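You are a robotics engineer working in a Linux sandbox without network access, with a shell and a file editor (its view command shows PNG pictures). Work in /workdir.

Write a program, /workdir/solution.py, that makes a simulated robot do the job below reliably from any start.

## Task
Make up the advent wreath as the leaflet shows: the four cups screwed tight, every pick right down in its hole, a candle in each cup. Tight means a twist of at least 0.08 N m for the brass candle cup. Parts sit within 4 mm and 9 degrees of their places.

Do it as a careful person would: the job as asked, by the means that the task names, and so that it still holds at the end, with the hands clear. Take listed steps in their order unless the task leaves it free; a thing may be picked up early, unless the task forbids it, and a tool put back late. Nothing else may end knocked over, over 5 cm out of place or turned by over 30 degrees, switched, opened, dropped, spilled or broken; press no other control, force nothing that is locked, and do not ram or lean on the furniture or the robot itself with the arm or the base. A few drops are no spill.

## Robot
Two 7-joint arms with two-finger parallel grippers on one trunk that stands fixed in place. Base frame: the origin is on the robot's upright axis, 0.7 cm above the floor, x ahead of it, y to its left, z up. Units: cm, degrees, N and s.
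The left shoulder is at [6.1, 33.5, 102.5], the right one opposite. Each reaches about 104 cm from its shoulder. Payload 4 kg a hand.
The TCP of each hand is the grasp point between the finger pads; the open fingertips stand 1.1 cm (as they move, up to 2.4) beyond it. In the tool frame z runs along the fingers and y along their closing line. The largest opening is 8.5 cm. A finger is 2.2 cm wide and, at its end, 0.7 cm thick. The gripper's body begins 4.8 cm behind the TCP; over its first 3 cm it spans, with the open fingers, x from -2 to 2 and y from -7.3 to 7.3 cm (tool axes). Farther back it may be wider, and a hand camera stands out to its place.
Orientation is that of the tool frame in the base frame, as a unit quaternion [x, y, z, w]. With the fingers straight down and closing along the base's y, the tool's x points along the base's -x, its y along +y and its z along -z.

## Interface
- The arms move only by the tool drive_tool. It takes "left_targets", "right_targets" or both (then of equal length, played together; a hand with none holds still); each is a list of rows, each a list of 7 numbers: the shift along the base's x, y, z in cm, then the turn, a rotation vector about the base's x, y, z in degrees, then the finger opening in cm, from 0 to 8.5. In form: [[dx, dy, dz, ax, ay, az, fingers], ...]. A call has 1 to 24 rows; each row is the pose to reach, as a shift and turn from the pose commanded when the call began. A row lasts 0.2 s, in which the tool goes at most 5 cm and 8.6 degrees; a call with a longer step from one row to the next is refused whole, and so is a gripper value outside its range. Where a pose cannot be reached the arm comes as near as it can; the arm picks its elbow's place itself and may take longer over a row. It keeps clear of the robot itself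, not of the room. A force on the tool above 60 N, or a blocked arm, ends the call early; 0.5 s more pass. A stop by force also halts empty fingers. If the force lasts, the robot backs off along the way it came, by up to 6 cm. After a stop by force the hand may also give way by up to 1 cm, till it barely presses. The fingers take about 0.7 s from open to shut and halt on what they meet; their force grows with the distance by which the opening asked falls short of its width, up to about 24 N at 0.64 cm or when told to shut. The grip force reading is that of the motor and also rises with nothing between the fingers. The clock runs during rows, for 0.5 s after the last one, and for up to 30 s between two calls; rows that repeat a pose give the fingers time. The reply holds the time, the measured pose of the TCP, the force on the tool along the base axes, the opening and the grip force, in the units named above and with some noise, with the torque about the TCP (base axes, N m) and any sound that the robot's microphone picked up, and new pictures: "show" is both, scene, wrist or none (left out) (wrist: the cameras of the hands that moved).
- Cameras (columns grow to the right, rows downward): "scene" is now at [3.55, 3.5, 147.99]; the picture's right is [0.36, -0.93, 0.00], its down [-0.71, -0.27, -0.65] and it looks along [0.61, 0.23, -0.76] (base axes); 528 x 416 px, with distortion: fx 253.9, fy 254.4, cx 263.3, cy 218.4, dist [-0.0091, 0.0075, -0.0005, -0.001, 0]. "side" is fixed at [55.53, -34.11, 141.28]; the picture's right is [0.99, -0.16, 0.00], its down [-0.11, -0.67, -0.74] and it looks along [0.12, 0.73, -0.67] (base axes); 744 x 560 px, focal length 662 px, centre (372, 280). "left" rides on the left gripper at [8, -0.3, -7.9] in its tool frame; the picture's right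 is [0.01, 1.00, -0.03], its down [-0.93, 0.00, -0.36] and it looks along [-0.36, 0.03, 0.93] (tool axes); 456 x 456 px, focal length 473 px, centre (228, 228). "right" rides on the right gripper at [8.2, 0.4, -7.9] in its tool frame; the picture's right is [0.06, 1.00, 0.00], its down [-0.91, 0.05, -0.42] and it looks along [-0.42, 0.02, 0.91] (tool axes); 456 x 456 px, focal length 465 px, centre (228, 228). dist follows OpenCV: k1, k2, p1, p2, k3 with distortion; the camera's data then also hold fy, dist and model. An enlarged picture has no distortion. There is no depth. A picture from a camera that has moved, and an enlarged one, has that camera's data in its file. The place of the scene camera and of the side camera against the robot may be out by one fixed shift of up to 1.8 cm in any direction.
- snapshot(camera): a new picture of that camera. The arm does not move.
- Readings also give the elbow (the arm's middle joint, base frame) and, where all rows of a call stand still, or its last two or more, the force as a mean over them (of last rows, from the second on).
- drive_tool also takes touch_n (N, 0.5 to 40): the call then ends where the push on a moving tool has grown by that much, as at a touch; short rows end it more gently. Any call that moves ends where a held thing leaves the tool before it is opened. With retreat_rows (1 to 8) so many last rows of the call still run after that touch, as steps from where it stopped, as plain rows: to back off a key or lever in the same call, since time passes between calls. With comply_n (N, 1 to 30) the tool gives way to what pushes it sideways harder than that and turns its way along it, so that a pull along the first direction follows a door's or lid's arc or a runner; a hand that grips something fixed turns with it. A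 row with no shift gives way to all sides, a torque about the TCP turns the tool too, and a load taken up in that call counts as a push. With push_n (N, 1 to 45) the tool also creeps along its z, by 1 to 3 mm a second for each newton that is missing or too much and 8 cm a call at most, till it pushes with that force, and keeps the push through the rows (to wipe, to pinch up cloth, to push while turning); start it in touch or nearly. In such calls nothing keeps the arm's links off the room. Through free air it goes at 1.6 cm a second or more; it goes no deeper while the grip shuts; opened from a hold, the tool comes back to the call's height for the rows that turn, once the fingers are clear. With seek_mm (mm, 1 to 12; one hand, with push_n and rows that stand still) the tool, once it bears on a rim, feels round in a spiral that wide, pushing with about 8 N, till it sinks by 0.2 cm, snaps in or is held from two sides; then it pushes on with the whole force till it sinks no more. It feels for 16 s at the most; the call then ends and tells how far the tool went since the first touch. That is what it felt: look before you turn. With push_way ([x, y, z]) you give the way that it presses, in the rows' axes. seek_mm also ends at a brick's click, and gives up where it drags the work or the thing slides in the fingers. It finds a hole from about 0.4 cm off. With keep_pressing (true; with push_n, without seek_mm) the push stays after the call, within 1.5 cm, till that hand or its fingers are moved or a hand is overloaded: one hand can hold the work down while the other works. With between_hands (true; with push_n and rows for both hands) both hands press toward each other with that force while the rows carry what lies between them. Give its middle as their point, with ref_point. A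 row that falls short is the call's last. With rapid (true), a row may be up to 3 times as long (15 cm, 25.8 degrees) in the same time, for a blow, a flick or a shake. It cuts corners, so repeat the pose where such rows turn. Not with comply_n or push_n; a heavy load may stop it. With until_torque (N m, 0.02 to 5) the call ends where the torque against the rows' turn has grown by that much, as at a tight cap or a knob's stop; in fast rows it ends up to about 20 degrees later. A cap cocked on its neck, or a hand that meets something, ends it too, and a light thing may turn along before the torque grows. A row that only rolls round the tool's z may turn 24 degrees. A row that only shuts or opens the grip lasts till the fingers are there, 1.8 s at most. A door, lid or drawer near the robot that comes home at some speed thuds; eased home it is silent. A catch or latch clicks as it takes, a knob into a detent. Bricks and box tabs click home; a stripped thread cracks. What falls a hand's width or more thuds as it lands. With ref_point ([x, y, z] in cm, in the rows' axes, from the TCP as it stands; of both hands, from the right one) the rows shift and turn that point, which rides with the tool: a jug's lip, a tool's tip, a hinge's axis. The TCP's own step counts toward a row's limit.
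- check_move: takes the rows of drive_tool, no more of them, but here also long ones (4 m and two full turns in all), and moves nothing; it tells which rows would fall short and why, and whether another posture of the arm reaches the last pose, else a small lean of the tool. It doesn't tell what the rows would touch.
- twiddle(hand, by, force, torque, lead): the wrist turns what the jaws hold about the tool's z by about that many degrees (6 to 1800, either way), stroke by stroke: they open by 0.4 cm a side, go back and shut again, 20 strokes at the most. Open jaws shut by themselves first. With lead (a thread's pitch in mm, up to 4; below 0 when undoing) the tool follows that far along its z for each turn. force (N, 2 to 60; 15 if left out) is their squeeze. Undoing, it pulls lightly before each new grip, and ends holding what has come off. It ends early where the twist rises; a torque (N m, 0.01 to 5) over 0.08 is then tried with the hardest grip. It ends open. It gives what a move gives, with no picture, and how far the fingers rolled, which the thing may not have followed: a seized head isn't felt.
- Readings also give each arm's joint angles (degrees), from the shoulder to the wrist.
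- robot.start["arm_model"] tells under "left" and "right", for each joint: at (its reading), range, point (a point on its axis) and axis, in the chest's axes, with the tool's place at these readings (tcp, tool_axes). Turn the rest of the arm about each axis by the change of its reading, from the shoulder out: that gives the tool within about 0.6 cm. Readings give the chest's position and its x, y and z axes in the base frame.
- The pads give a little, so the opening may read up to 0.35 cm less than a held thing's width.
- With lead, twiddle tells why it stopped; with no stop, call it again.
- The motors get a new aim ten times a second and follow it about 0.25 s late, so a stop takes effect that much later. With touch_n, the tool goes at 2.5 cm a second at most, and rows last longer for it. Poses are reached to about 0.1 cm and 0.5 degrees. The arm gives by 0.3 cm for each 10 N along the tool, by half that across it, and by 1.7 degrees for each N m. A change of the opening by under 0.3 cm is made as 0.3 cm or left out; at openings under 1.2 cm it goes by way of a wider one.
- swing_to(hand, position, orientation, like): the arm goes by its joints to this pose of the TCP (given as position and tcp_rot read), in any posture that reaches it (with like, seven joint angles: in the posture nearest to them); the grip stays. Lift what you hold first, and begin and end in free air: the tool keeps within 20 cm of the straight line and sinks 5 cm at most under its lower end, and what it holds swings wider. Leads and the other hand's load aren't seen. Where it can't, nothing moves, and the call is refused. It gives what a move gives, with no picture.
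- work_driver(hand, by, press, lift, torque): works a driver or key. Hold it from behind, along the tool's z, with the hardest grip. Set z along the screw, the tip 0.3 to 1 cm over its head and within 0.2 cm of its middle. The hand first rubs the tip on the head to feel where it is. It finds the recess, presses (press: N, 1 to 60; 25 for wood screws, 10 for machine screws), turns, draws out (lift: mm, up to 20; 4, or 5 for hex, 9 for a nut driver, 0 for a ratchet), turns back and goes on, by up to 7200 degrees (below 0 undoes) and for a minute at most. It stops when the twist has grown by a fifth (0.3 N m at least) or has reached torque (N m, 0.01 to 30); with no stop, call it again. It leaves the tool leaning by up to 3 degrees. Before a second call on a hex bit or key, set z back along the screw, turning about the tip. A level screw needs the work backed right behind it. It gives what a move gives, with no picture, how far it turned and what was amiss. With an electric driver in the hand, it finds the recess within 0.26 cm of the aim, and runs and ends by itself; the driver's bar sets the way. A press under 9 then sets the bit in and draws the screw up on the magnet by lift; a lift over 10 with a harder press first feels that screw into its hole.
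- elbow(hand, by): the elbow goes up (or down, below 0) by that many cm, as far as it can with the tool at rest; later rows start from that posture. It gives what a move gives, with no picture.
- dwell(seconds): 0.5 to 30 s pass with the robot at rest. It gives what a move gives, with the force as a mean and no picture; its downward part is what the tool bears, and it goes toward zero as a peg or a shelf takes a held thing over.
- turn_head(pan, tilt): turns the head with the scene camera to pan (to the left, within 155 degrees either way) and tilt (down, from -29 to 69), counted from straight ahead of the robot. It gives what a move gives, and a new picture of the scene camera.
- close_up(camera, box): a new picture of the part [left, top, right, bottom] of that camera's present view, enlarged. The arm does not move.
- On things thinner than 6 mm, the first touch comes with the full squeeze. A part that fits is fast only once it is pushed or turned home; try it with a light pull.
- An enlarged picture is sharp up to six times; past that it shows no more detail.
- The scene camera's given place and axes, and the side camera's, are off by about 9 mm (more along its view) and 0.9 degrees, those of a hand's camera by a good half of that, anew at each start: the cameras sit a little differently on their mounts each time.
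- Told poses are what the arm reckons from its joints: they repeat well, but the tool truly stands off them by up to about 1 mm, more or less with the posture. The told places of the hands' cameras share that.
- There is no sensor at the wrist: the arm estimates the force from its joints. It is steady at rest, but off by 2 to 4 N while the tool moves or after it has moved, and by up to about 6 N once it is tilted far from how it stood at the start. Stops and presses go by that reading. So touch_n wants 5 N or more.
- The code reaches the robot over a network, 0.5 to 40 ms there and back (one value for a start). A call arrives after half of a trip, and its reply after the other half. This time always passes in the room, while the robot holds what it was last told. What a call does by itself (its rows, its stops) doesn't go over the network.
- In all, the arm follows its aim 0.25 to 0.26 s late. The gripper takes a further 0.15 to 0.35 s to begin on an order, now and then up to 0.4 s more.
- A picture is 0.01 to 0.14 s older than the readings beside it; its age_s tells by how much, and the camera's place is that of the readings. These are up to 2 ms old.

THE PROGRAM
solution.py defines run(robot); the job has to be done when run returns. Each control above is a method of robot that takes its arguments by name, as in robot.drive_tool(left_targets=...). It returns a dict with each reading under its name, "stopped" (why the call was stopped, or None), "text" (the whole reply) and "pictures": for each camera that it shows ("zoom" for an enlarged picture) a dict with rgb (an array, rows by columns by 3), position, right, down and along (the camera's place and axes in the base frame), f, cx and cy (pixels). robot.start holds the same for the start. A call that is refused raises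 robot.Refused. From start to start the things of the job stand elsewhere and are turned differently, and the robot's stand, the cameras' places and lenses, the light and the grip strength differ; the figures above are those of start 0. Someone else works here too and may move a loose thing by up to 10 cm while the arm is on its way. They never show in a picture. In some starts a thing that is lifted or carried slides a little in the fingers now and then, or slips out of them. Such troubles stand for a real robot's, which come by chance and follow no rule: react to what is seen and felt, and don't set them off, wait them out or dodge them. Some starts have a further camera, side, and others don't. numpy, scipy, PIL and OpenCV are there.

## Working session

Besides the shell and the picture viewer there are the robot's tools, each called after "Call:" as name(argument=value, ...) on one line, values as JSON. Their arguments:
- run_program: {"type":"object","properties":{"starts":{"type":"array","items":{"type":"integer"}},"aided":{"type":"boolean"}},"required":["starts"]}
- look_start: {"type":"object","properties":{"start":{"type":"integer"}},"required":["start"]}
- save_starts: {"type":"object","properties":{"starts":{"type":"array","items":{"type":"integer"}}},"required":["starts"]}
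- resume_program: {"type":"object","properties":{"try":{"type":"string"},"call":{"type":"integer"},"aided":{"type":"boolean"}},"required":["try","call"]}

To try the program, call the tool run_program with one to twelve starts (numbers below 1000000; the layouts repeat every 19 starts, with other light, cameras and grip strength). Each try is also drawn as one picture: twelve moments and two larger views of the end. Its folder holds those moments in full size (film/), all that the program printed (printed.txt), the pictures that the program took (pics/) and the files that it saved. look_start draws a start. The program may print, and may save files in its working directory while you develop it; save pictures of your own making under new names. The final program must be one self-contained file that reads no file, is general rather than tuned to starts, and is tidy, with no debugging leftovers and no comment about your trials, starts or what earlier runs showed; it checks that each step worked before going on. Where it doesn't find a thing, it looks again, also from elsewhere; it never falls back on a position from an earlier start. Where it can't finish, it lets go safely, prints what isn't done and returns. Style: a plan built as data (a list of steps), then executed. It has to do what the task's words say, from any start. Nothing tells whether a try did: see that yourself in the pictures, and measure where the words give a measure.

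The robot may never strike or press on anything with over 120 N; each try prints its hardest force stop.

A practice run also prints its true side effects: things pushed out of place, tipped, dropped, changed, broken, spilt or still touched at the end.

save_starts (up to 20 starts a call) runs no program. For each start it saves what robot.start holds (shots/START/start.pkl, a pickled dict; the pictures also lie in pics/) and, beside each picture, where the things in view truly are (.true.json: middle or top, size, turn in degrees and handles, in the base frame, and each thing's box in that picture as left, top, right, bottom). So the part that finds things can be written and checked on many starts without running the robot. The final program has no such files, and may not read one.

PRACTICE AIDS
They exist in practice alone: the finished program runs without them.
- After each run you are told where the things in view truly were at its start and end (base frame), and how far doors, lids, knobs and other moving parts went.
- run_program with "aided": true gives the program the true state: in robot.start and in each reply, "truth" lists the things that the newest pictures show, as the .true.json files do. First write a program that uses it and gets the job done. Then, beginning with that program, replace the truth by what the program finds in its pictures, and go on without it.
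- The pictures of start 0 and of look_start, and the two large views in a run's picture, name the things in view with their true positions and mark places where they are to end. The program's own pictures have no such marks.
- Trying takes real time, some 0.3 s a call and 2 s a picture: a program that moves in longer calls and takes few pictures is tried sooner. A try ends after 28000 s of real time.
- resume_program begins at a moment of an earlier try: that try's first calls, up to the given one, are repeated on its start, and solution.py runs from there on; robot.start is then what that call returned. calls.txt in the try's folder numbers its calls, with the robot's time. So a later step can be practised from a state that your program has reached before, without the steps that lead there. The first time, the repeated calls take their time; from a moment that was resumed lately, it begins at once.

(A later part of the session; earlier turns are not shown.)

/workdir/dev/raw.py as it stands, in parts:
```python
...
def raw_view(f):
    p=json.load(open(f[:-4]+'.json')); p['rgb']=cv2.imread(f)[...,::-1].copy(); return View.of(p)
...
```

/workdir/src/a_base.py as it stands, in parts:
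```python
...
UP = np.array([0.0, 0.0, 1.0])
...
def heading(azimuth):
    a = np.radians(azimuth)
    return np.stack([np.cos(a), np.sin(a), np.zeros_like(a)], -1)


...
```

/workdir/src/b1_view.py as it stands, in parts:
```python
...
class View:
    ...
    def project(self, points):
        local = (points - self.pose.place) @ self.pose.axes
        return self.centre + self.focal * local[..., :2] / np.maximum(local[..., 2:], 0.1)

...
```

Call:
run_program(starts=[128,129,130,131,132,133,134,135,136,137,138,139])

```text
start 128: the program ran to its end; ended at 1605 s after 812 calls; force stops 0; side effects: none; picture: runs/030_start128/film.png
truly, at the start (base frame, cm): large birch slice middle [67.7, -5.2, 76.0], turned -100.0 degrees; tall red candle middle [56.0, 20.9, 79.1], turned -141.0 degrees; tall red candle middle [62.4, 23.3, 79.1], turned -30.0 degrees; tall red candle middle [68.8, 25.6, 79.1], turned 60.0 degrees; tall red candle middle [75.1, 28.0, 79.1], turned -92.0 degrees; silver ball pick middle [60.7, 8.9, 76.4], turned 169.0 degrees; boxwood pick middle [55.8, -23.8, 76.4], turned 128.0 degrees; frosted cone pick middle [67.3, 10.5, 76.7], turned -164.0 degrees; boxwood pick middle [63.3, -24.3, 76.4], turned -75.0 degrees; silver ball pick middle [73.9, 12.2, 76.4], turned -70.0 degrees; boxwood pick middle [70.8, -24.7, 76.4], turned 159.0 degrees; frosted cone pick middle [80.5, 13.8, 76.7], turned -67.0 degrees; boxwood pick middle [78.4, -25.2, 76.4], turned 155.0 degrees; brass candle cup middle [52.1, 9.0, 74.7], turned -108.0 degrees; brass candle cup middle [52.1, 1.6, 74.7], turned -67.0 degrees; brass candle cup middle [53.1, -4.9, 74.7], turned -158.0 degrees
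truly, at the end (base frame, cm): large birch slice middle [67.4, -5.0, 76.0], turned -106.0 degrees; tall red candle middle [70.9, -11.5, 84.5], turned -167.0 degrees; tall red candle middle [73.8, -1.5, 84.5], turned -48.0 degrees; tall red candle middle [60.9, -8.6, 84.5], turned 34.0 degrees; tall red candle middle [63.8, 1.4, 84.5], turned -110.0 degrees; silver ball pick middle [66.5, -7.9, 78.7], turned 115.0 degrees; boxwood pick middle [75.2, -7.4, 78.7], turned 135.0 degrees; frosted cone pick middle [70.3, -5.9, 79.0], turned -174.0 degrees; boxwood pick middle [69.6, 2.8, 78.7], turned -48.0 degrees; silver ball pick middle [68.2, -2.1, 78.7], turned -69.0 degrees; boxwood pick middle [65.1, -12.8, 78.7], turned -139.0 degrees; frosted cone pick middle [64.5, -4.2, 79.0], turned -94.0 degrees; boxwood pick middle [59.5, -2.7, 78.7], turned 128.0 degrees; brass candle cup middle [73.8, -1.5, 79.6], turned -134.0 degrees; brass candle cup middle [70.9, -11.5, 79.6], turned -113.0 degrees; brass candle cup middle [63.8, 1.4, 79.6], turned -160.0 degrees
The wreath is made up.

start 129: the program ran to its end; ended at 1721 s after 873 calls; force stops 0; side effects: none; picture: runs/030_start129/film.png
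truly, at the start (base frame, cm): large birch slice middle [70.0, -8.1, 77.5], turned -103.0 degrees; tall red candle middle [60.3, 19.5, 80.8], turned -153.0 degrees; tall red candle middle [67.4, 21.4, 80.8], turned -178.0 degrees; tall red candle middle [74.5, 23.3, 80.8], turned -109.0 degrees; tall red candle middle [81.6, 25.3, 80.8], turned -26.0 degrees; silver ball pick middle [57.4, 11.0, 77.9], turned 96.0 degrees; boxwood pick middle [51.9, -22.5, 77.9], turned 32.0 degrees; frosted cone pick middle [64.7, 11.0, 78.2], turned 112.0 degrees; boxwood pick middle [60.0, -24.0, 77.9], turned 138.0 degrees; silver ball pick middle [72.1, 10.9, 77.9], turned -170.0 degrees; boxwood pick middle [68.0, -25.5, 77.9], turned 78.0 degrees; frosted cone pick middle [79.4, 10.8, 78.2], turned -150.0 degrees; boxwood pick middle [76.1, -27.0, 77.9], turned -169.0 degrees; brass candle cup middle [54.2, 5.7, 76.1], turned -105.0 degrees; brass candle cup middle [51.8, -0.8, 76.1], turned -107.0 degrees; brass candle cup middle [51.6, -6.7, 76.1], turned -101.0 degrees
truly, at the end (base frame, cm): large birch slice middle [70.0, -8.1, 77.5], turned -105.0 degrees; tall red candle middle [74.0, -15.0, 86.7], turned 171.0 degrees; tall red candle middle [76.8, -4.1, 86.7], turned 173.0 degrees; tall red candle middle [63.1, -12.2, 86.7], turned -146.0 degrees; tall red candle middle [66.0, -1.2, 86.7], turned -53.0 degrees; silver ball pick middle [69.2, -11.3, 80.5], turned 42.0 degrees; boxwood pick middle [78.5, -10.4, 80.5], turned 40.0 degrees; frosted cone pick middle [73.1, -9.0, 80.8], turned 82.0 degrees; boxwood pick middle [72.2, 0.4, 80.5], turned 156.0 degrees; silver ball pick middle [70.8, -5.0, 80.5], turned -170.0 degrees; boxwood pick middle [67.7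, -16.7, 80.5], turned 123.0 degrees; frosted cone pick middle [66.8, -7.3, 80.8], turned -168.0 degrees; boxwood pick middle [61.4, -5.9, 80.5], turned -161.0 degrees; brass candle cup middle [63.1, -12.2, 81.4], turned 125.0 degrees; brass candle cup middle [74.0, -15.0, 81.4], turned 120.0 degrees; brass candle cup middle [76.8, -4.1, 81.4], turned 126.0 degrees
The wreath is made up.

start 130: the program ran to its end; ended at 1488 s after 738 calls; force stops 0; side effects: none; picture: runs/030_start130/film.png
truly, at the start (base frame, cm): large birch slice middle [66.6, 19.4, 76.3], turned -77.0 degrees; tall red candle middle [50.2, 42.9, 79.3], turned 2.0 degrees; tall red candle middle [56.4, 45.4, 79.3], turned -62.0 degrees; tall red candle middle [62.5, 47.9, 79.3], turned -63.0 degrees; tall red candle middle [68.7, 50.4, 79.3], turned -115.0 degrees; silver ball pick middle [53.5, 36.2, 76.7], turned -177.0 degrees; boxwood pick middle [57.4, -5.4, 76.7], turned -160.0 degrees; frosted cone pick middle [60.0, 37.2, 77.0], turned -49.0 degrees; boxwood pick middle [63.6, -1.4, 76.7], turned -107.0 degrees; silver ball pick middle [66.6, 38.3, 76.7], turned 28.0 degrees; boxwood pick middle [69.9, 2.5, 76.7], turned -65.0 degrees; frosted cone pick middle [73.2, 39.3, 77.0], turned 130.0 degrees; boxwood pick middle [76.2, 6.4, 76.7], turned -26.0 degrees; brass candle cup middle [49.9, 28.5, 75.0], turned -71.0 degrees; brass candle cup middle [52.3, 16.2, 75.0], turned -84.0 degrees; brass candle cup middle [53.1, 10.6, 75.0], turned -83.0 degrees
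truly, at the end (base frame, cm): large birch slice middle [66.7, 19.7, 76.3], turned -88.0 degrees; tall red candle middle [72.0, 14.8, 84.7], turned -24.0 degrees; tall red candle middle [71.6, 25.1, 84.7], turned -80.0 degrees; tall red candle middle [61.8, 14.4, 84.7], turned -88.0 degrees; tall red candle middle [61.4, 24.6, 84.7], turned -134.0 degrees; silver ball pick middle [66.8, 16.7, 79.0], turned -168.0 degrees; boxwood pick middle [74.7, 20.0, 79.0], turned -160.0 degrees; frosted cone pick middle [69.7, 19.8, 79.3], turned -68.0 degrees; boxwood pick middle [66.4, 27.7, 79.0], turned -160.0 degrees; silver ball pick middle [66.6, 22.6, 79.0], turned 28.0 degrees; boxwood pick middle [67.0, 11.7, 79.0], turned -91.0 degrees; frosted cone pick middle [63.7, 19.6, 79.3], turned 94.0 degrees; boxwood pick middle [58.7, 19.4, 79.0], turned 2.0 degrees; brass candle cup middle [61.4, 24.6, 79.8], turned -28.0 degrees; brass candle cup middle [71.6, 25.0, 79.8], turned -49.0 degrees; brass candle cup middle [72.0, 14.8, 79.8], turned -30.0 degrees
The wreath is made up.

start 131: the program ran to its end; ended at 1658 s after 827 calls; force stops 0; side effects: none; picture: runs/030_start131/film.png
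truly, at the start (base frame, cm): large birch slice middle [68.8, -1.1, 77.6], turned -25.0 degrees; tall red candle middle [43.7, 13.9, 80.8], turned 134.0 degrees; tall red candle middle [45.7, 20.6, 80.8], turned -102.0 degrees; tall red candle middle [47.7, 27.2, 80.8], turned 29.0 degrees; tall red candle middle [49.7, 33.8, 80.8], turned -178.0 degrees; silver ball pick middle [46.3, 3.8, 78.1], turned -1.0 degrees; boxwood pick middle [72.3, -23.3, 78.1], turned 42.0 degrees; frosted cone pick middle [50.0, 9.6, 78.4], turned -166.0 degrees; boxwood pick middle [78.3, -18.4, 78.1], turned 162.0 degrees; silver ball pick middle [57.7, 11.5, 77.5], turned 152.0 degrees; boxwood pick middle [84.3, -13.5, 78.1], turned -105.0 degrees; frosted cone pick middle [57.4, 21.4, 78.4], turned -73.0 degrees; boxwood pick middle [90.3, -8.7, 78.1], turned 26.0 degrees; brass candle cup middle [50.7, -4.8, 76.3], turned -39.0 degrees; brass candle cup middle [54.5, -9.6, 76.3], turned -39.0 degrees; brass candle cup middle [59.9, -13.9, 76.3], turned -33.0 degrees
truly, at the end (base frame, cm): large birch slice middle [68.8, -1.2, 77.6], turned -26.0 degrees; tall red candle middle [75.9, 1.4, 86.4], turned 134.0 degrees; tall red candle middle [66.2, 5.9, 86.4], turned -110.0 degrees; tall red candle middle [71.3, -8.3, 86.4], turned 2.0 degrees; tall red candle middle [61.7, -3.6, 86.4], turned 146.0 degrees; silver ball pick middle [71.5, -2.5, 80.4], turned 8.0 degrees; boxwood pick middle [72.4, 6.3, 80.4], turned 52.0 degrees; frosted cone pick middle [70.1, 1.5, 80.7], turned -166.0 degrees; boxwood pick middle [61.3, 2.4, 80.4], turned 126.0 degrees; silver ball pick middle [66.0, 0.2, 80.4], turned 152.0 degrees; boxwood pick middle [76.3, -4.8, 80.4], turned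 -96.0 degrees; frosted cone pick middle [67.4, -4.0, 80.7], turned -93.0 degrees; boxwood pick middle [65.2, -8.7, 80.4], turned 62.0 degrees; brass candle cup middle [75.9, 1.3, 81.3], turned 32.0 degrees; brass candle cup middle [66.3, 5.9, 81.3], turned 124.0 degrees; brass candle cup middle [61.7, -3.7, 81.3], turned -43.0 degrees
place: the cup has been moved
The wreath is made up.

start 132: the program ran to its end; ended at 1532 s after 770 calls; force stops 0; side effects: none; picture: runs/030_start132/film.png
truly, at the start (base frame, cm): large birch slice middle [72.4, 18.4, 76.1], turned -81.0 degrees; tall red candle middle [50.2, 44.3, 79.1], turned -179.0 degrees; tall red candle middle [56.7, 46.2, 79.1], turned 9.0 degrees; tall red candle middle [63.1, 48.1, 79.1], turned 93.0 degrees; tall red candle middle [69.5, 49.9, 79.1], turned -127.0 degrees; silver ball pick middle [58.7, 34.9, 76.5], turned 128.0 degrees; boxwood pick middle [60.1, -0.1, 76.5], turned 27.0 degrees; frosted cone pick middle [65.2, 36.4, 76.8], turned 42.0 degrees; boxwood pick middle [67.5, 0.8, 76.5], turned -170.0 degrees; silver ball pick middle [71.8, 37.9, 76.5], turned -147.0 degrees; boxwood pick middle [74.9, 1.7, 76.5], turned -158.0 degrees; frosted cone pick middle [78.3, 39.4, 76.8], turned -153.0 degrees; boxwood pick middle [82.3, 2.5, 76.5], turned -88.0 degrees; brass candle cup middle [51.0, 30.0, 74.8], turned -101.0 degrees; brass candle cup middle [55.1, 19.8, 74.8], turned -50.0 degrees; brass candle cup middle [57.7, 12.7, 74.8], turned -93.0 degrees
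truly, at the end (base frame, cm): large birch slice middle [72.7, 19.0, 76.1], turned -91.0 degrees; tall red candle middle [77.8, 13.8, 84.5], turned 145.0 degrees; tall red candle middle [78.0, 24.0, 84.5], turned -18.0 degrees; tall red candle middle [67.5, 14.0, 84.5], turned 57.0 degrees; tall red candle middle [67.7, 24.3, 84.5], turned -155.0 degrees; silver ball pick middle [72.7, 16.0, 78.8], turned 128.0 degrees; boxwood pick middle [80.8, 18.8, 78.8], turned 17.0 degrees; frosted cone pick middle [75.7, 18.9, 79.1], turned 33.0 degrees; boxwood pick middle [72.9, 27.0, 78.8], turned 126.0 degrees; silver ball pick middle [72.8, 22.0, 78.8], turned -156.0 degrees; boxwood pick middle [72.5, 11.0, 78.8], turned 176.0 degrees; frosted cone pick middle [69.7, 19.0, 79.1], turned 163.0 degrees; boxwood pick middle [64.7, 19.2, 78.8], turned -71.0 degrees; brass candle cup middle [67.7, 24.2, 79.6], turned 39.0 degrees; brass candle cup middle [78.0, 24.0, 79.6], turned 109.0 degrees; brass candle cup middle [67.5, 14.0, 79.6], turned 60.0 degrees
place: the cup slipped out of the fingers
The wreath is made up.

start 133: the program ran to its end; ended at 1435 s after 717 calls; force stops 0; side effects: none; picture: runs/030_start133/film.png
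truly, at the start (base frame, cm): large birch slice middle [66.1, 21.5, 75.9], turned -65.0 degrees; tall red candle middle [46.3, 43.0, 78.9], turned -130.0 degrees; tall red candle middle [52.4, 45.2, 78.9], turned 21.0 degrees; tall red candle middle [58.5, 47.5, 78.9], turned -51.0 degrees; tall red candle middle [64.6, 49.8, 78.9], turned -179.0 degrees; silver ball pick middle [54.2, 34.5, 76.4], turned -155.0 degrees; boxwood pick middle [56.9, 1.9, 76.4], turned -156.0 degrees; frosted cone pick middle [60.0, 37.4, 76.6], turned -109.0 degrees; boxwood pick middle [64.0, 2.9, 76.4], turned 159.0 degrees; silver ball pick middle [65.9, 40.2, 76.4], turned 174.0 degrees; boxwood pick middle [71.2, 3.9, 76.4], turned 157.0 degrees; frosted cone pick middle [71.7, 43.1, 76.6], turned -80.0 degrees; boxwood pick middle [78.4, 4.9, 76.4], turned 170.0 degrees; brass candle cup middle [45.8, 33.1, 74.7], turned -163.0 degrees; brass candle cup middle [49.6, 26.5, 74.7], turned 176.0 degrees; brass candle cup middle [52.5, 17.3, 74.7], turned -94.0 degrees
truly, at the end (base frame, cm): large birch slice middle [66.2, 21.9, 75.9], turned -73.0 degrees; tall red candle middle [72.4, 18.6, 84.1], turned -156.0 degrees; tall red candle middle [69.5, 28.1, 84.1], turned 1.0 degrees; tall red candle middle [62.9, 15.7, 84.1], turned -89.0 degrees; tall red candle middle [60.0, 25.2, 84.1], turned 154.0 degrees; silver ball pick middle [67.0, 19.1, 78.6], turned 133.0 degrees; boxwood pick middle [73.7, 24.1, 78.6], turned -111.0 degrees; frosted cone pick middle [68.9, 22.7, 78.9], turned -158.0 degrees; boxwood pick middle [63.9, 29.3, 78.6], turned 113.0 degrees; silver ball pick middle [65.3, 24.6, 78.6], turned 93.0 degrees; boxwood pick middle [68.5, 14.5, 78.6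], turned 146.0 degrees; frosted cone pick middle [63.4, 21.1, 78.9], turned -134.0 degrees; boxwood pick middle [58.7, 19.6, 78.6], turned 170.0 degrees; brass candle cup middle [60.0, 25.2, 79.4], turned -38.0 degrees; brass candle cup middle [62.9, 15.7, 79.4], turned -62.0 degrees; brass candle cup middle [69.5, 28.1, 79.4], turned 52.0 degrees
place: the cup slipped out of the fingers
The wreath is made up.

start 134: the program ran to its end; ended at 1725 s after 876 calls; force stops 0; side effects: none; picture: runs/030_start134/film.png
truly, at the start (base frame, cm): large birch slice middle [69.7, 11.6, 76.3], turned -85.0 degrees; tall red candle middle [54.2, 38.9, 79.5], turned -104.0 degrees; tall red candle middle [61.2, 38.3, 79.5], turned 57.0 degrees; tall red candle middle [68.2, 37.6, 79.5], turned 166.0 degrees; tall red candle middle [75.2, 37.0, 79.5], turned -149.0 degrees; silver ball pick middle [59.9, 29.4, 76.7], turned -64.0 degrees; boxwood pick middle [56.3, -13.8, 76.7], turned -93.0 degrees; frosted cone pick middle [66.7, 27.7, 77.0], turned 49.0 degrees; boxwood pick middle [64.1, -13.1, 76.7], turned -132.0 degrees; silver ball pick middle [73.5, 25.9, 76.7], turned -75.0 degrees; boxwood pick middle [71.9, -12.4, 76.7], turned 36.0 degrees; frosted cone pick middle [80.3, 24.1, 77.0], turned -95.0 degrees; boxwood pick middle [79.7, -11.7, 76.7], turned -174.0 degrees; brass candle cup middle [53.7, 24.1, 75.0], turned -82.0 degrees; brass candle cup middle [53.4, 15.2, 75.0], turned -81.0 degrees; brass candle cup middle [56.5, 5.1, 75.0], turned -100.0 degrees
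truly, at the end (base frame, cm): large birch slice middle [69.6, 11.5, 76.3], turned -87.0 degrees; tall red candle middle [75.4, 6.4, 85.1], turned -131.0 degrees; tall red candle middle [74.8, 17.2, 85.1], turned 40.0 degrees; tall red candle middle [64.5, 5.7, 85.1], turned 139.0 degrees; tall red candle middle [63.9, 16.6, 85.1], turned -165.0 degrees; silver ball pick middle [69.8, 8.4, 79.2], turned -145.0 degrees; boxwood pick middle [78.1, 12.0, 79.2], turned -83.0 degrees; frosted cone pick middle [72.7, 11.7, 79.5], turned 49.0 degrees; boxwood pick middle [69.1, 19.9, 79.2], turned -105.0 degrees; silver ball pick middle [69.5, 14.6, 79.2], turned -102.0 degrees; boxwood pick middle [70.1, 3.1, 79.2], turned 29.0 degrees; frosted cone pick middle [66.5, 11.3, 79.5], turned -113.0 degrees; boxwood pick middle [61.2, 11.0, 79.2], turned 178.0 degrees; brass candle cup middle [63.9, 16.6, 80.0], turned 100.0 degrees; brass candle cup middle [74.7, 17.2, 80.0], turned 114.0 degrees; brass candle cup middle [64.5, 5.8, 80.0], turned 63.0 degrees
The wreath is made up.

start 135: the program ran to its end; ended at 1616 s after 810 calls; force stops 0; side effects: none; picture: runs/030_start135/film.png
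truly, at the start (base frame, cm): large birch slice middle [62.7, -3.1, 76.1], turned -24.0 degrees; tall red candle middle [37.2, 6.4, 79.5], turned 149.0 degrees; tall red candle middle [40.0, 13.2, 79.5], turned -18.0 degrees; tall red candle middle [42.9, 20.0, 79.5], turned -162.0 degrees; tall red candle middle [45.7, 26.8, 79.5], turned 136.0 degrees; silver ball pick middle [41.8, 0.5, 76.6], turned 150.0 degrees; boxwood pick middle [72.6, -26.7, 76.6], turned -17.0 degrees; frosted cone pick middle [46.0, 6.6, 76.9], turned -5.0 degrees; boxwood pick middle [77.1, -19.7, 76.6], turned 50.0 degrees; silver ball pick middle [53.6, 12.4, 76.0], turned 24.0 degrees; boxwood pick middle [81.5, -12.8, 76.6], turned -103.0 degrees; frosted cone pick middle [54.4, 18.7, 76.9], turned -178.0 degrees; boxwood pick middle [85.9, -5.9, 76.6], turned -87.0 degrees; brass candle cup middle [45.5, -8.1, 74.8], turned -2.0 degrees; brass candle cup middle [50.1, -12.6, 74.8], turned 74.0 degrees; brass candle cup middle [57.3, -18.2, 74.8], turned -90.0 degrees
truly, at the end (base frame, cm): large birch slice middle [62.6, -3.0, 76.1], turned -23.0 degrees; tall red candle middle [70.0, 0.0, 85.4], turned 150.0 degrees; tall red candle middle [59.6, 4.5, 85.4], turned -20.0 degrees; tall red candle middle [65.5, -10.5, 85.4], turned -172.0 degrees; tall red candle middle [55.1, -5.9, 85.4], turned 100.0 degrees; silver ball pick middle [65.6, -4.3, 79.1], turned 168.0 degrees; boxwood pick middle [54.5, 0.5, 79.1], turned -17.0 degrees; frosted cone pick middle [63.8, 0.0, 79.5], turned -8.0 degrees; boxwood pick middle [66.0, 5.1, 79.1], turned 67.0 degrees; silver ball pick middle [59.6, -1.7, 79.1], turned 24.0 degrees; boxwood pick middle [70.7, -6.5, 79.1], turned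 -93.0 degrees; frosted cone pick middle [61.3, -6.0, 79.5], turned 155.0 degrees; boxwood pick middle [59.0, -11.1, 79.1], turned -68.0 degrees; brass candle cup middle [70.0, 0.0, 80.1], turned -168.0 degrees; brass candle cup middle [59.6, 4.5, 80.1], turned -135.0 degrees; brass candle cup middle [65.5, -10.4, 80.1], turned 107.0 degrees
The wreath is made up.

start 136: the program ran to its end; ended at 1453 s after 739 calls; force stops 0; side effects: none; picture: runs/030_start136/film.png
truly, at the start (base frame, cm): large birch slice middle [66.4, 12.5, 76.4], turned -97.0 degrees; tall red candle middle [52.6, 37.4, 79.8], turned -5.0 degrees; tall red candle middle [59.6, 40.1, 79.8], turned 131.0 degrees; tall red candle middle [66.5, 42.8, 79.8], turned 44.0 degrees; tall red candle middle [73.5, 45.5, 79.8], turned 168.0 degrees; silver ball pick middle [54.1, 26.2, 76.8], turned 105.0 degrees; boxwood pick middle [56.6, -10.3, 76.8], turned -41.0 degrees; frosted cone pick middle [60.8, 29.4, 77.1], turned -45.0 degrees; boxwood pick middle [64.9, -10.8, 76.8], turned 92.0 degrees; silver ball pick middle [67.5, 32.6, 76.8], turned -113.0 degrees; boxwood pick middle [73.2, -11.4, 76.8], turned 143.0 degrees; frosted cone pick middle [74.2, 35.8, 77.1], turned -33.0 degrees; boxwood pick middle [81.5, -11.9, 76.8], turned 60.0 degrees; brass candle cup middle [46.8, 26.4, 75.0], turned 178.0 degrees; brass candle cup middle [49.8, 15.7, 75.0], turned -56.0 degrees; brass candle cup middle [53.1, 3.6, 75.0], turned -85.0 degrees
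truly, at the end (base frame, cm): large birch slice middle [66.4, 12.5, 76.4], turned -97.0 degrees; tall red candle middle [71.4, 6.0, 85.7], turned -31.0 degrees; tall red candle middle [72.8, 17.5, 85.7], turned 104.0 degrees; tall red candle middle [60.1, 7.4, 85.7], turned 8.0 degrees; tall red candle middle [61.5, 18.8, 85.7], turned 138.0 degrees; silver ball pick middle [66.0, 9.2, 79.4], turned 105.0 degrees; boxwood pick middle [75.3, 11.3, 79.4], turned -8.0 degrees; frosted cone pick middle [69.7, 12.1, 79.7], turned -52.0 degrees; boxwood pick middle [67.6, 21.3, 79.4], turned 165.0 degrees; silver ball pick middle [66.8, 15.7, 79.4], turned -123.0 degrees; boxwood pick middle [65.4, 3.6, 79.4], turned 171.0 degrees; frosted cone pick middle [63.2, 12.8, 79.7], turned -84.0 degrees; boxwood pick middle [57.5, 13.6, 79.4], turned 59.0 degrees; brass candle cup middle [60.1, 7.5, 80.3], turned -25.0 degrees; brass candle cup middle [71.4, 6.1, 80.3], turned 100.0 degrees; brass candle cup middle [72.8, 17.4, 80.3], turned 92.0 degrees
place: the cup slipped out of the fingers
place: the cup has been moved
The wreath is made up.

start 137: the program ran to its end; ended at 1534 s after 753 calls; force stops 0; side effects: none; picture: runs/030_start137/film.png
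truly, at the start (base frame, cm): large birch slice middle [69.9, 7.2, 76.3], turned -67.0 degrees; tall red candle middle [64.2, 33.5, 79.3], turned 32.0 degrees; tall red candle middle [70.8, 34.2, 79.3], turned -148.0 degrees; tall red candle middle [77.4, 34.9, 79.3], turned 94.0 degrees; tall red candle middle [84.0, 35.6, 79.3], turned -7.0 degrees; silver ball pick middle [58.5, 20.6, 76.7], turned 66.0 degrees; boxwood pick middle [57.6, -16.9, 76.7], turned 25.0 degrees; frosted cone pick middle [64.8, 22.5, 77.0], turned 81.0 degrees; boxwood pick middle [64.7, -15.0, 76.7], turned 5.0 degrees; silver ball pick middle [71.2, 24.4, 76.7], turned -77.0 degrees; boxwood pick middle [71.8, -13.0, 76.7], turned 153.0 degrees; frosted cone pick middle [77.5, 26.3, 77.0], turned -136.0 degrees; boxwood pick middle [78.9, -11.1, 76.7], turned 119.0 degrees; brass candle cup middle [52.0, 16.2, 75.0], turned -94.0 degrees; brass candle cup middle [53.7, 5.2, 75.0], turned -104.0 degrees; brass candle cup middle [54.8, -3.6, 75.0], turned 4.0 degrees
truly, at the end (base frame, cm): large birch slice middle [70.0, 7.4, 76.3], turned -73.0 degrees; tall red candle middle [76.3, 4.1, 84.6], turned 15.0 degrees; tall red candle middle [73.4, 13.8, 84.6], turned -165.0 degrees; tall red candle middle [66.6, 1.1, 84.6], turned 67.0 degrees; tall red candle middle [63.5, 10.8, 84.6], turned -24.0 degrees; silver ball pick middle [70.8, 4.6, 79.0], turned 4.0 degrees; boxwood pick middle [77.6, 9.7, 79.0], turned 44.0 degrees; frosted cone pick middle [72.8, 8.3, 79.3], turned 45.0 degrees; boxwood pick middle [67.7, 15.0, 79.0], turned -5.0 degrees; silver ball pick middle [69.1, 10.2, 79.0], turned -50.0 degrees; boxwood pick middle [72.3, -0.2, 79.0], turned 161.0 degrees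; frosted cone pick middle [67.2, 6.6, 79.3], turned -163.0 degrees; boxwood pick middle [62.4, 5.1, 79.0], turned 119.0 degrees; brass candle cup middle [73.3, 13.7, 79.8], turned 21.0 degrees; brass candle cup middle [76.3, 4.0, 79.8], turned 15.0 degrees; brass candle cup middle [66.6, 1.0, 79.8], turned 126.0 degrees
The wreath is made up.

start 138: the program ran to its end; ended at 1777 s after 888 calls; force stops 0; side effects: none; picture: runs/030_start138/film.png
truly, at the start (base frame, cm): large birch slice middle [69.1, -6.7, 76.5], turned -95.0 degrees; tall red candle middle [57.0, 17.5, 79.7], turned 83.0 degrees; tall red candle middle [63.4, 20.2, 79.7], turned -34.0 degrees; tall red candle middle [69.7, 22.9, 79.7], turned -122.0 degrees; tall red candle middle [76.1, 25.6, 79.7], turned -105.0 degrees; silver ball pick middle [58.7, 11.2, 77.0], turned -61.0 degrees; boxwood pick middle [57.2, -28.4, 77.0], turned 75.0 degrees; frosted cone pick middle [65.5, 12.5, 77.3], turned -47.0 degrees; boxwood pick middle [64.7, -26.7, 77.0], turned 20.0 degrees; silver ball pick middle [74.5, 9.5, 76.4], turned -139.0 degrees; boxwood pick middle [72.2, -25.0, 77.0], turned 53.0 degrees; frosted cone pick middle [79.0, 15.2, 77.3], turned -50.0 degrees; boxwood pick middle [79.7, -23.3, 77.0], turned 121.0 degrees; brass candle cup middle [51.5, 3.7, 75.3], turned -81.0 degrees; brass candle cup middle [54.8, -6.3, 75.3], turned -94.0 degrees; brass candle cup middle [52.7, -16.4, 75.3], turned 158.0 degrees
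truly, at the end (base frame, cm): large birch slice middle [69.0, -6.6, 76.5], turned -102.0 degrees; tall red candle middle [73.1, -12.9, 85.2], turned 54.0 degrees; tall red candle middle [75.2, -2.5, 85.2], turned -50.0 degrees; tall red candle middle [62.7, -10.8, 85.2], turned -149.0 degrees; tall red candle middle [64.9, -0.4, 85.2], turned -133.0 degrees; silver ball pick middle [68.4, -9.6, 79.4], turned -124.0 degrees; boxwood pick middle [77.1, -8.3, 79.4], turned 95.0 degrees; frosted cone pick middle [72.0, -7.2, 79.7], turned -83.0 degrees; boxwood pick middle [70.7, 1.5, 79.4], turned 56.0 degrees; silver ball pick middle [69.6, -3.6, 79.4], turned -94.0 degrees; boxwood pick middle [67.3, -14.7, 79.4], turned 124.0 degrees; frosted cone pick middle [66.0, -6.0, 79.7], turned -68.0 degrees; boxwood pick middle [60.9, -5.0, 79.4], turned 101.0 degrees; brass candle cup middle [73.1, -12.9, 80.2], turned -138.0 degrees; brass candle cup middle [64.9, -0.4, 80.2], turned -81.0 degrees; brass candle cup middle [75.2, -2.5, 80.2], turned 132.0 degrees
The wreath is made up.

start 139: the program ran to its end; ended at 1598 s after 806 calls; force stops 0; side effects: none; picture: runs/030_start139/film.png
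truly, at the start (base frame, cm): large birch slice middle [64.3, 2.2, 76.9], turned -24.0 degrees; tall red candle middle [30.9, 12.2, 80.1], turned -75.0 degrees; tall red candle middle [35.5, 17.4, 80.1], turned 42.0 degrees; tall red candle middle [40.0, 22.5, 80.1], turned 146.0 degrees; tall red candle middle [44.6, 27.7, 80.1], turned -4.0 degrees; silver ball pick middle [37.3, 4.9, 76.8], turned 149.0 degrees; boxwood pick middle [69.1, -21.4, 77.4], turned -108.0 degrees; frosted cone pick middle [43.5, 10.8, 77.6], turned 34.0 degrees; boxwood pick middle [73.6, -15.2, 77.4], turned -4.0 degrees; silver ball pick middle [46.4, 17.0, 77.4], turned 98.0 degrees; boxwood pick middle [78.0, -8.9, 77.4], turned 96.0 degrees; frosted cone pick middle [49.2, 23.3, 77.6], turned -73.0 degrees; boxwood pick middle [82.5, -2.7, 77.4], turned -44.0 degrees; brass candle cup middle [43.4, -2.9, 75.6], turned -151.0 degrees; brass candle cup middle [49.1, 4.7, 75.6], turned -77.0 degrees; brass candle cup middle [52.7, -9.6, 75.6], turned -12.0 degrees
truly, at the end (base frame, cm): large birch slice middle [64.2, 2.2, 76.9], turned -24.0 degrees; tall red candle middle [71.1, 4.8, 85.6], turned -103.0 degrees; tall red candle middle [61.5, 9.2, 85.6], turned 43.0 degrees; tall red candle middle [66.9, -4.8, 85.6], turned 128.0 degrees; tall red candle middle [57.2, -0.5, 85.6], turned -31.0 degrees; silver ball pick middle [67.0, 0.9, 79.7], turned 167.0 degrees; boxwood pick middle [67.5, 9.7, 79.7], turned -90.0 degrees; frosted cone pick middle [65.5, 5.0, 80.0], turned 44.0 degrees; boxwood pick middle [56.6, 5.5, 79.7], turned -40.0 degrees; silver ball pick middle [61.4, 3.4, 79.7], turned 98.0 degrees; boxwood pick middle [71.7, -1.1, 79.7], turned 96.0 degrees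; frosted cone pick middle [62.9, -0.6, 80.0], turned -93.0 degrees; boxwood pick middle [60.8, -5.4, 79.7], turned -9.0 degrees; brass candle cup middle [71.2, 4.9, 80.6], turned -150.0 degrees; brass candle cup middle [61.5, 9.2, 80.6], turned -86.0 degrees; brass candle cup middle [66.9, -4.8, 80.6], turned -38.0 degrees
The wreath is made up.
```

View /workdir/runs/030_start136/film.png

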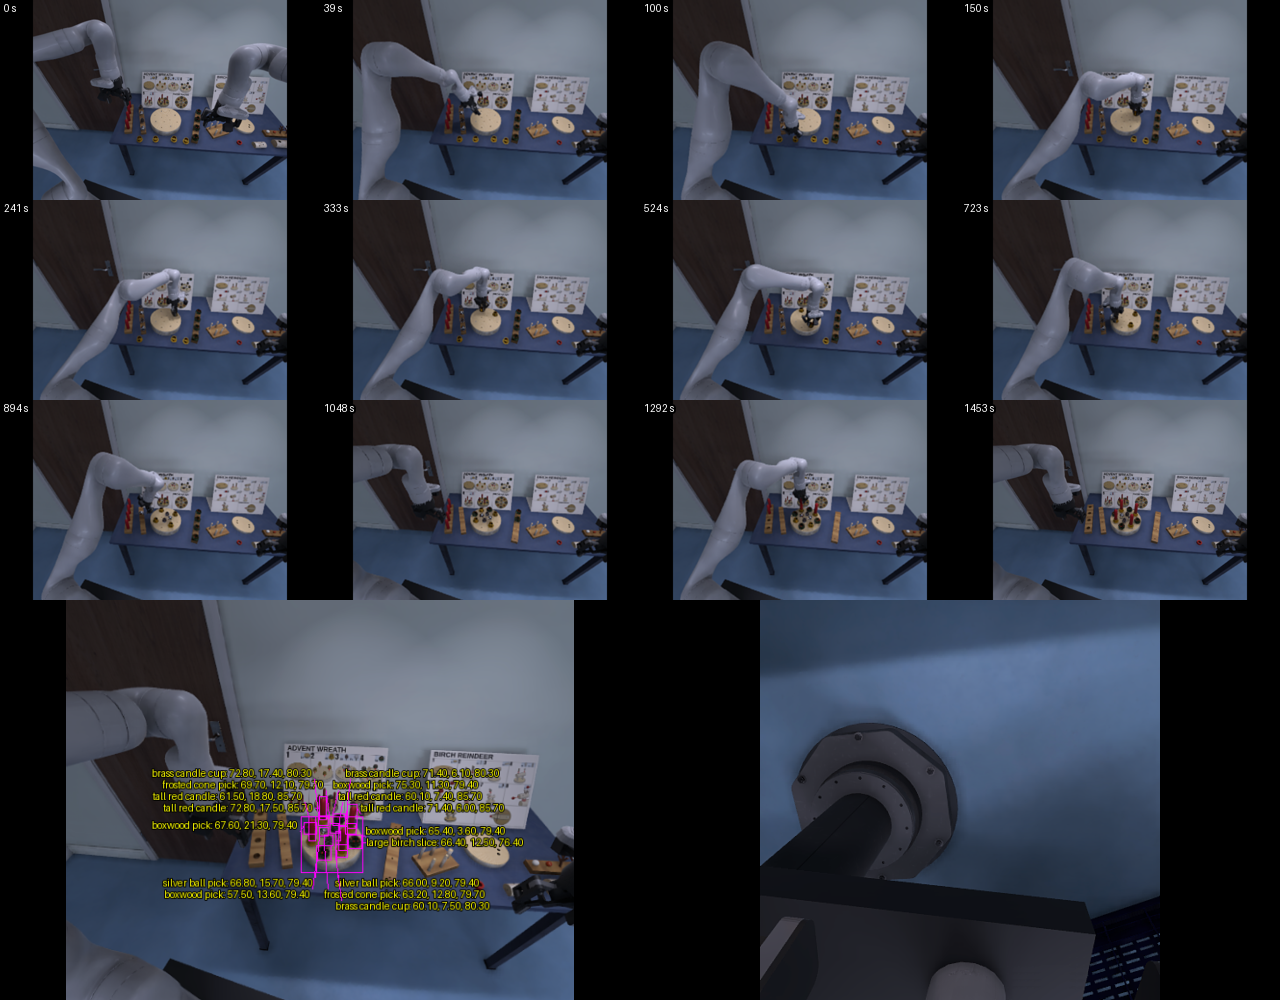

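```bash
cd /workdir; ls runs/030_start136 runs/030_start136/film; ls shots | wc -l; ls shots/0 shots/0/pics; cat runs/030_start136/printed.txt; cat dev/raw.py; head -5 runs/030_start136/calls.txt
```

```text
runs/030_start136:
calls.txt
film
film.png
pics
printed.txt
solution.py

runs/030_start136/film:
00_0s.png
01_39s.png
02_100s.png
03_150s.png
04_241s.png
05_333s.png
06_524s.png
07_723s.png
08_894s.png
09_1048s.png
10_1292s.png
11_1453s.png
40
shots/0:
pics
start.pkl

shots/0/pics:
000_left.json
000_left.png
000_left.true.json
000_right.json
000_right.png
000_right.true.json
000_scene.json
000_scene.png
000_scene.true.json
000_side.json
000_side.png
000_side.true.json
place: the cup slipped out of the fingers
place: the cup has been moved
The wreath is made up.
"""replay helpers for runs without the wrapper: only pictures and their json"""
from rp import *
import json,os
def raw_view(f):
    p=json.load(open(f[:-4]+'.json')); p['rgb']=cv2.imread(f)[...,::-1].copy(); return View.of(p)
def raw_files(run,cam): return sorted(glob.glob(f'/workdir/runs/{run}/pics/*_{cam}.png'),key=lambda f:int(os.path.basename(f).split('_')[0]))
def calib(run,hand,centre):
    wood=Slice(np.array(centre,float),0.,1.); S=[]
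    for f in raw_files(run,hand)[:8]:
        v=raw_view(f); 
        if v.pixels_per_cm(wood.centre)<5 or norm(v.project(wood.centre)-v.centre)>150: continue
        h=sight_holes(v,wood)
        if h and len(S)<6: S.append((v,*h)); wood,corr,mis=adjust(S,wood)
    views=[replace(v,pose=v.pose@corr) for v,_,_ in S]
    return wood,corr,wood_colour(views,wood),len(S),mis
def cooked(run,n,hand,corr,col):
    v=raw_view(f'/workdir/runs/{run}/pics/{n:03d}_{hand}.png'); return replace(v,pose=v.pose@corr,wood=col)
1 7.7 s swing_to
2 15.4 s swing_to
3 15.4 s snapshot
4 15.4 s close_up
5 18.4 s drive_tool
```

```bash
cd /workdir; cat > dev/t_end.py <<'E'
import cv2,glob,os,sys,numpy as np
tag=sys.argv[1]; ims=[]
for r in sorted(glob.glob(f'/workdir/runs/{tag}_start*')):
    fs=sorted([f for f in glob.glob(r+'/pics/*.png') if 'left' in f or 'right' in f],key=lambda f:int(os.path.basename(f).split('_')[0]))
    im=cv2.resize(cv2.imread(fs[-1]),(380,380)); cv2.putText(im,r.split('start')[-1],(5,20),0,0.7,(0,255,255),2); ims.append(im)
while len(ims)%4: ims.append(0*ims[0])
cv2.imwrite(f'/tmp/end_{tag}.png',np.vstack([np.hstack(ims[i:i+4]) for i in range(0,len(ims),4)]))
E
python3 dev/t_end.py 030; ls runs/030_start136/pics | head -40
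```

```text
000_left.json
000_left.png
000_right.json
000_right.png
000_scene.json
000_scene.png
000_side.json
000_side.png
005_scene.json
005_scene.png
006_zoom.json
006_zoom.png
008_left.json
008_left.png
011_left.json
011_left.png
013_left.json
013_left.png
016_left.json
016_left.png
018_left.json
018_left.png
021_left.json
021_left.png
025_right.json
025_right.png
027_right.json
027_right.png
030_right.json
030_right.png
032_right.json
032_right.png
035_right.json
035_right.png
037_right.json
037_right.png
040_right.json
040_right.png
042_right.json
042_right.png
```

View /tmp/end_030.png

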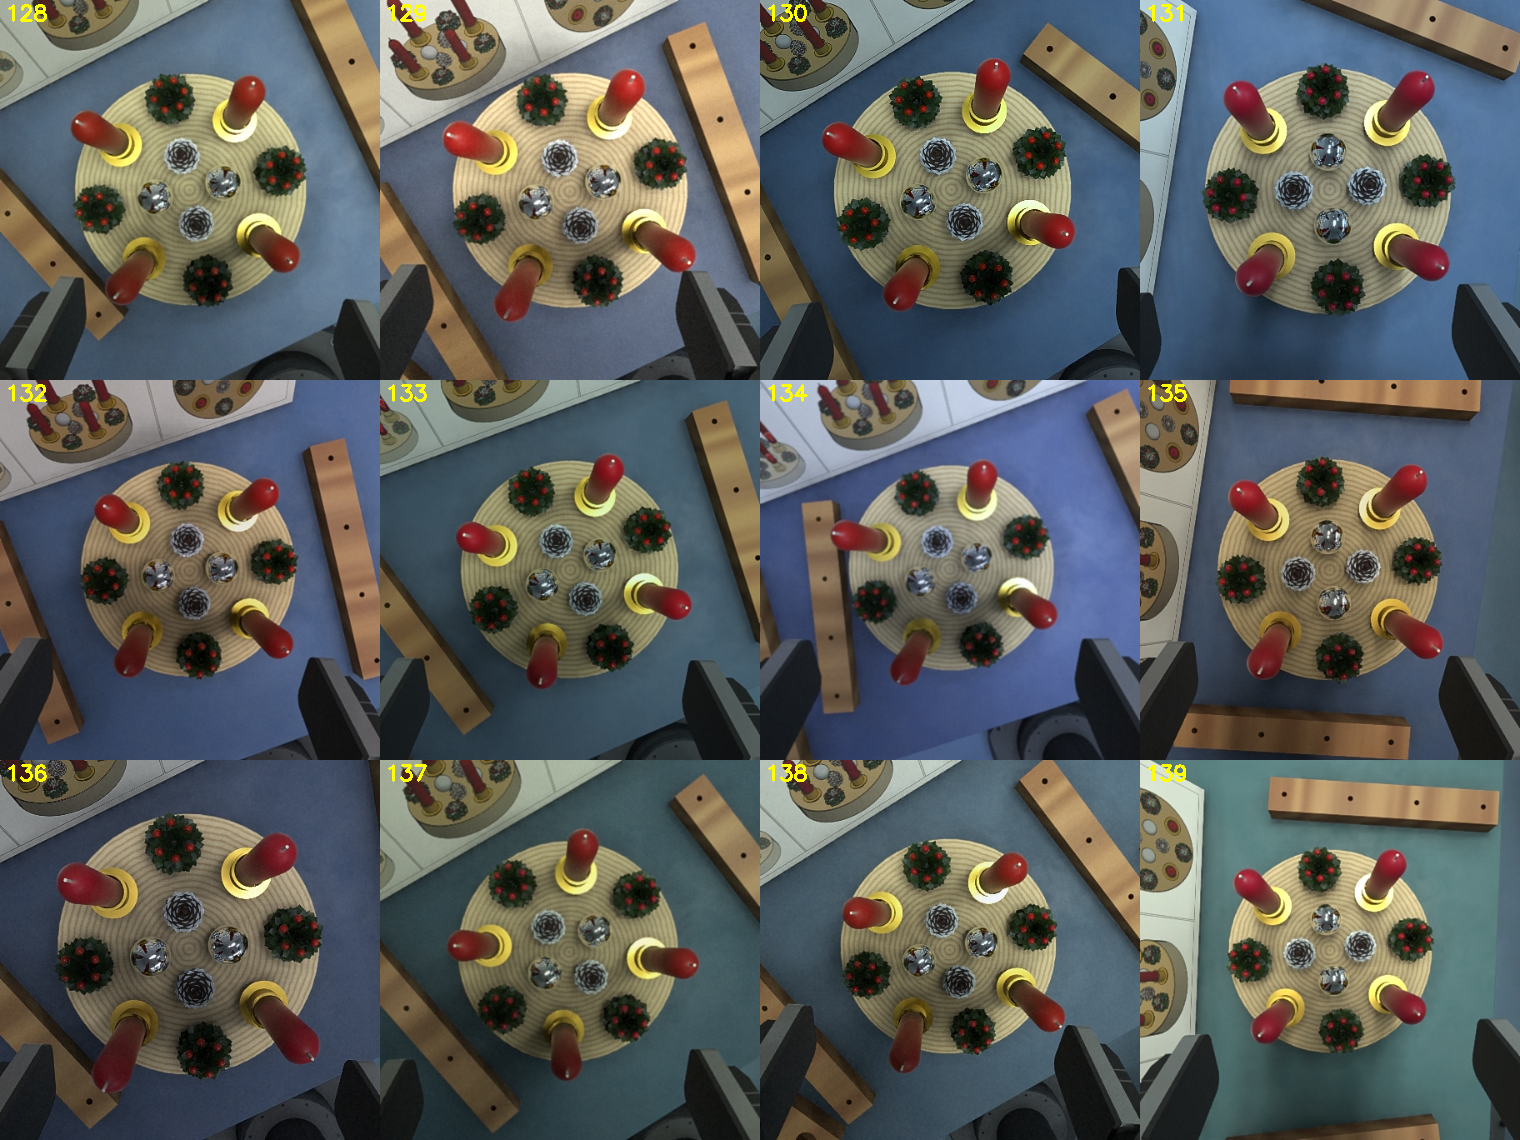

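```bash
cd /workdir; cat > dev/t_leaf.py <<'E'
import cv2,glob,os,sys,numpy as np
tag=sys.argv[1]; ims=[]
for r in sorted(glob.glob(f'/workdir/runs/{tag}_start*')):
    fs=sorted([f for f in glob.glob(r+'/pics/*.png') if 'left' in f or 'right' in f],key=lambda f:int(os.path.basename(f).split('_')[0]))[2:14]
    def score(f):
        im=cv2.imread(f); h=cv2.cvtColor(im,cv2.COLOR_BGR2HSV); return ((h[...,1]<55)&(h[...,2]>110)).mean()
    im=cv2.resize(cv2.imread(max(fs,key=score)),(400,400)); cv2.putText(im,r.split('start')[-1],(5,390),0,0.7,(0,255,255),2); ims.append(im)
while len(ims)%4: ims.append(0*ims[0])
cv2.imwrite(f'/tmp/leaf_{tag}.png',np.vstack([np.hstack(ims[i:i+4]) for i in range(0,len(ims),4)]))
E
python3 dev/t_leaf.py 030; ls /tmp/*leaf* /workdir/dev/*leaf* /workdir/*.png 2>/dev/null | head; ls runs | head -5
```

```text
/tmp/leaf_030.png
/workdir/dev/t_leaf.py
002_start0
004_start0
005_start0
006_start0
007_start0
```

View /tmp/leaf_030.png

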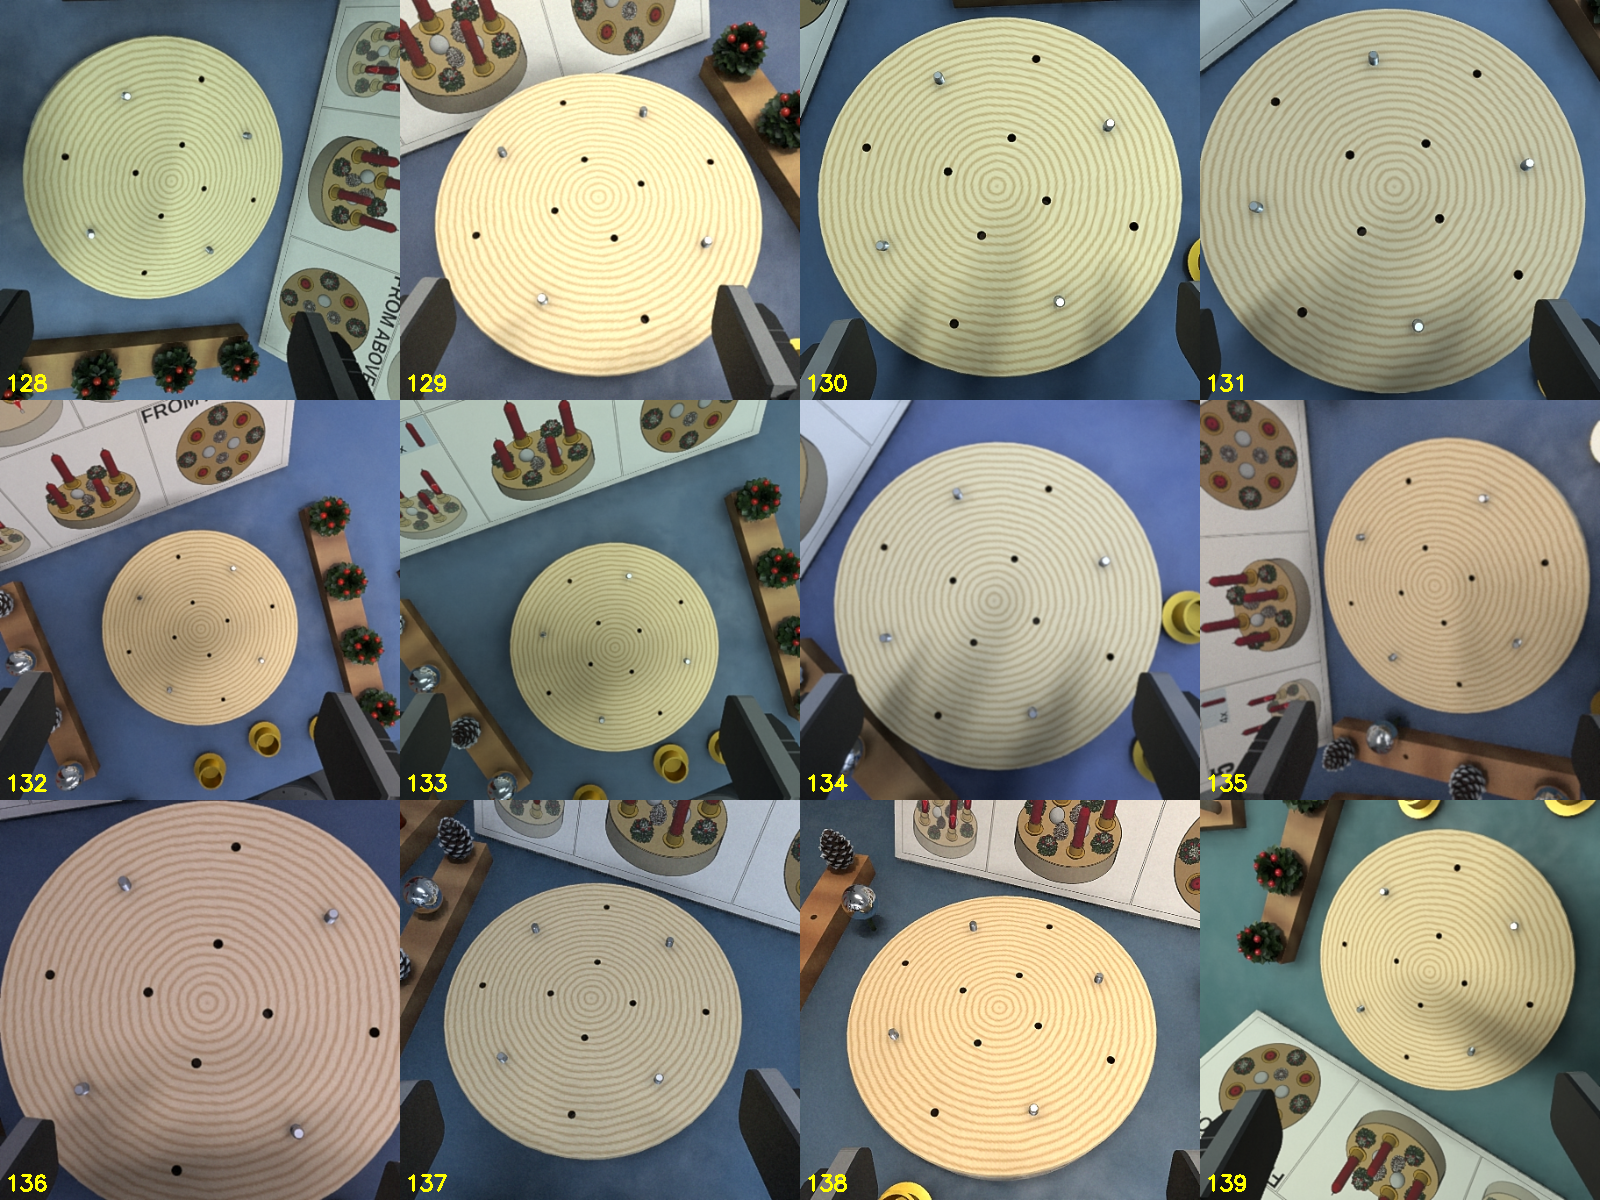

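```bash
cd /workdir; cat > dev/t_leaf.py <<'E'
from raw import *
C={128:(67.7,-5.2,-100),129:(70,-8.1,-103),130:(66.6,19.4,-77),131:(68.8,-1.1,-25),132:(72.4,18.4,-81),133:(66.1,21.5,-65),134:(69.7,11.6,-85),135:(62.7,-3.1,-24),136:(66.4,12.5,-97),137:(69.9,7.2,-67),138:(69.1,-6.7,-95),139:(64.3,2.2,-24)}
ims=[]
for s,(x,y,yaw) in C.items():
    r=f'/workdir/runs/030_start{s}/pics/'; back=0 if yaw<-50 else 55
    best=None
    for f in glob.glob(r+'00[0-9]_s*.png'):
        v=raw_view(f); b=heading(back); rt=heading(back-90); up=UP*np.cos(np.radians(24))+b*np.sin(np.radians(24))
        o=np.array([x,y,73.7])+15*b
        u,w=np.meshgrid(np.linspace(-28,28,520),np.linspace(32,-3,325))
        px=v.project(o+u[...,None]*rt+w[...,None]*up)
        im=cv2.remap(v.rgb[...,::-1].copy(),np.float32(px),None,cv2.INTER_CUBIC)
        sc=np.abs(cv2.Laplacian(cv2.GaussianBlur(im,(0,0),2),cv2.CV_32F)).mean()/max(im.mean(),60)
        if best is None or sc>best[0]: best=(sc,im)
    im=best[1]; cv2.putText(im,str(s),(5,20),0,0.7,(0,255,255),2); ims.append(im)
cv2.imwrite('/tmp/leaf_030.png',np.vstack([np.hstack(ims[i:i+3]) for i in range(0,12,3)]))
E
cd dev; python3 t_leaf.py
```

```text
(no output)
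```

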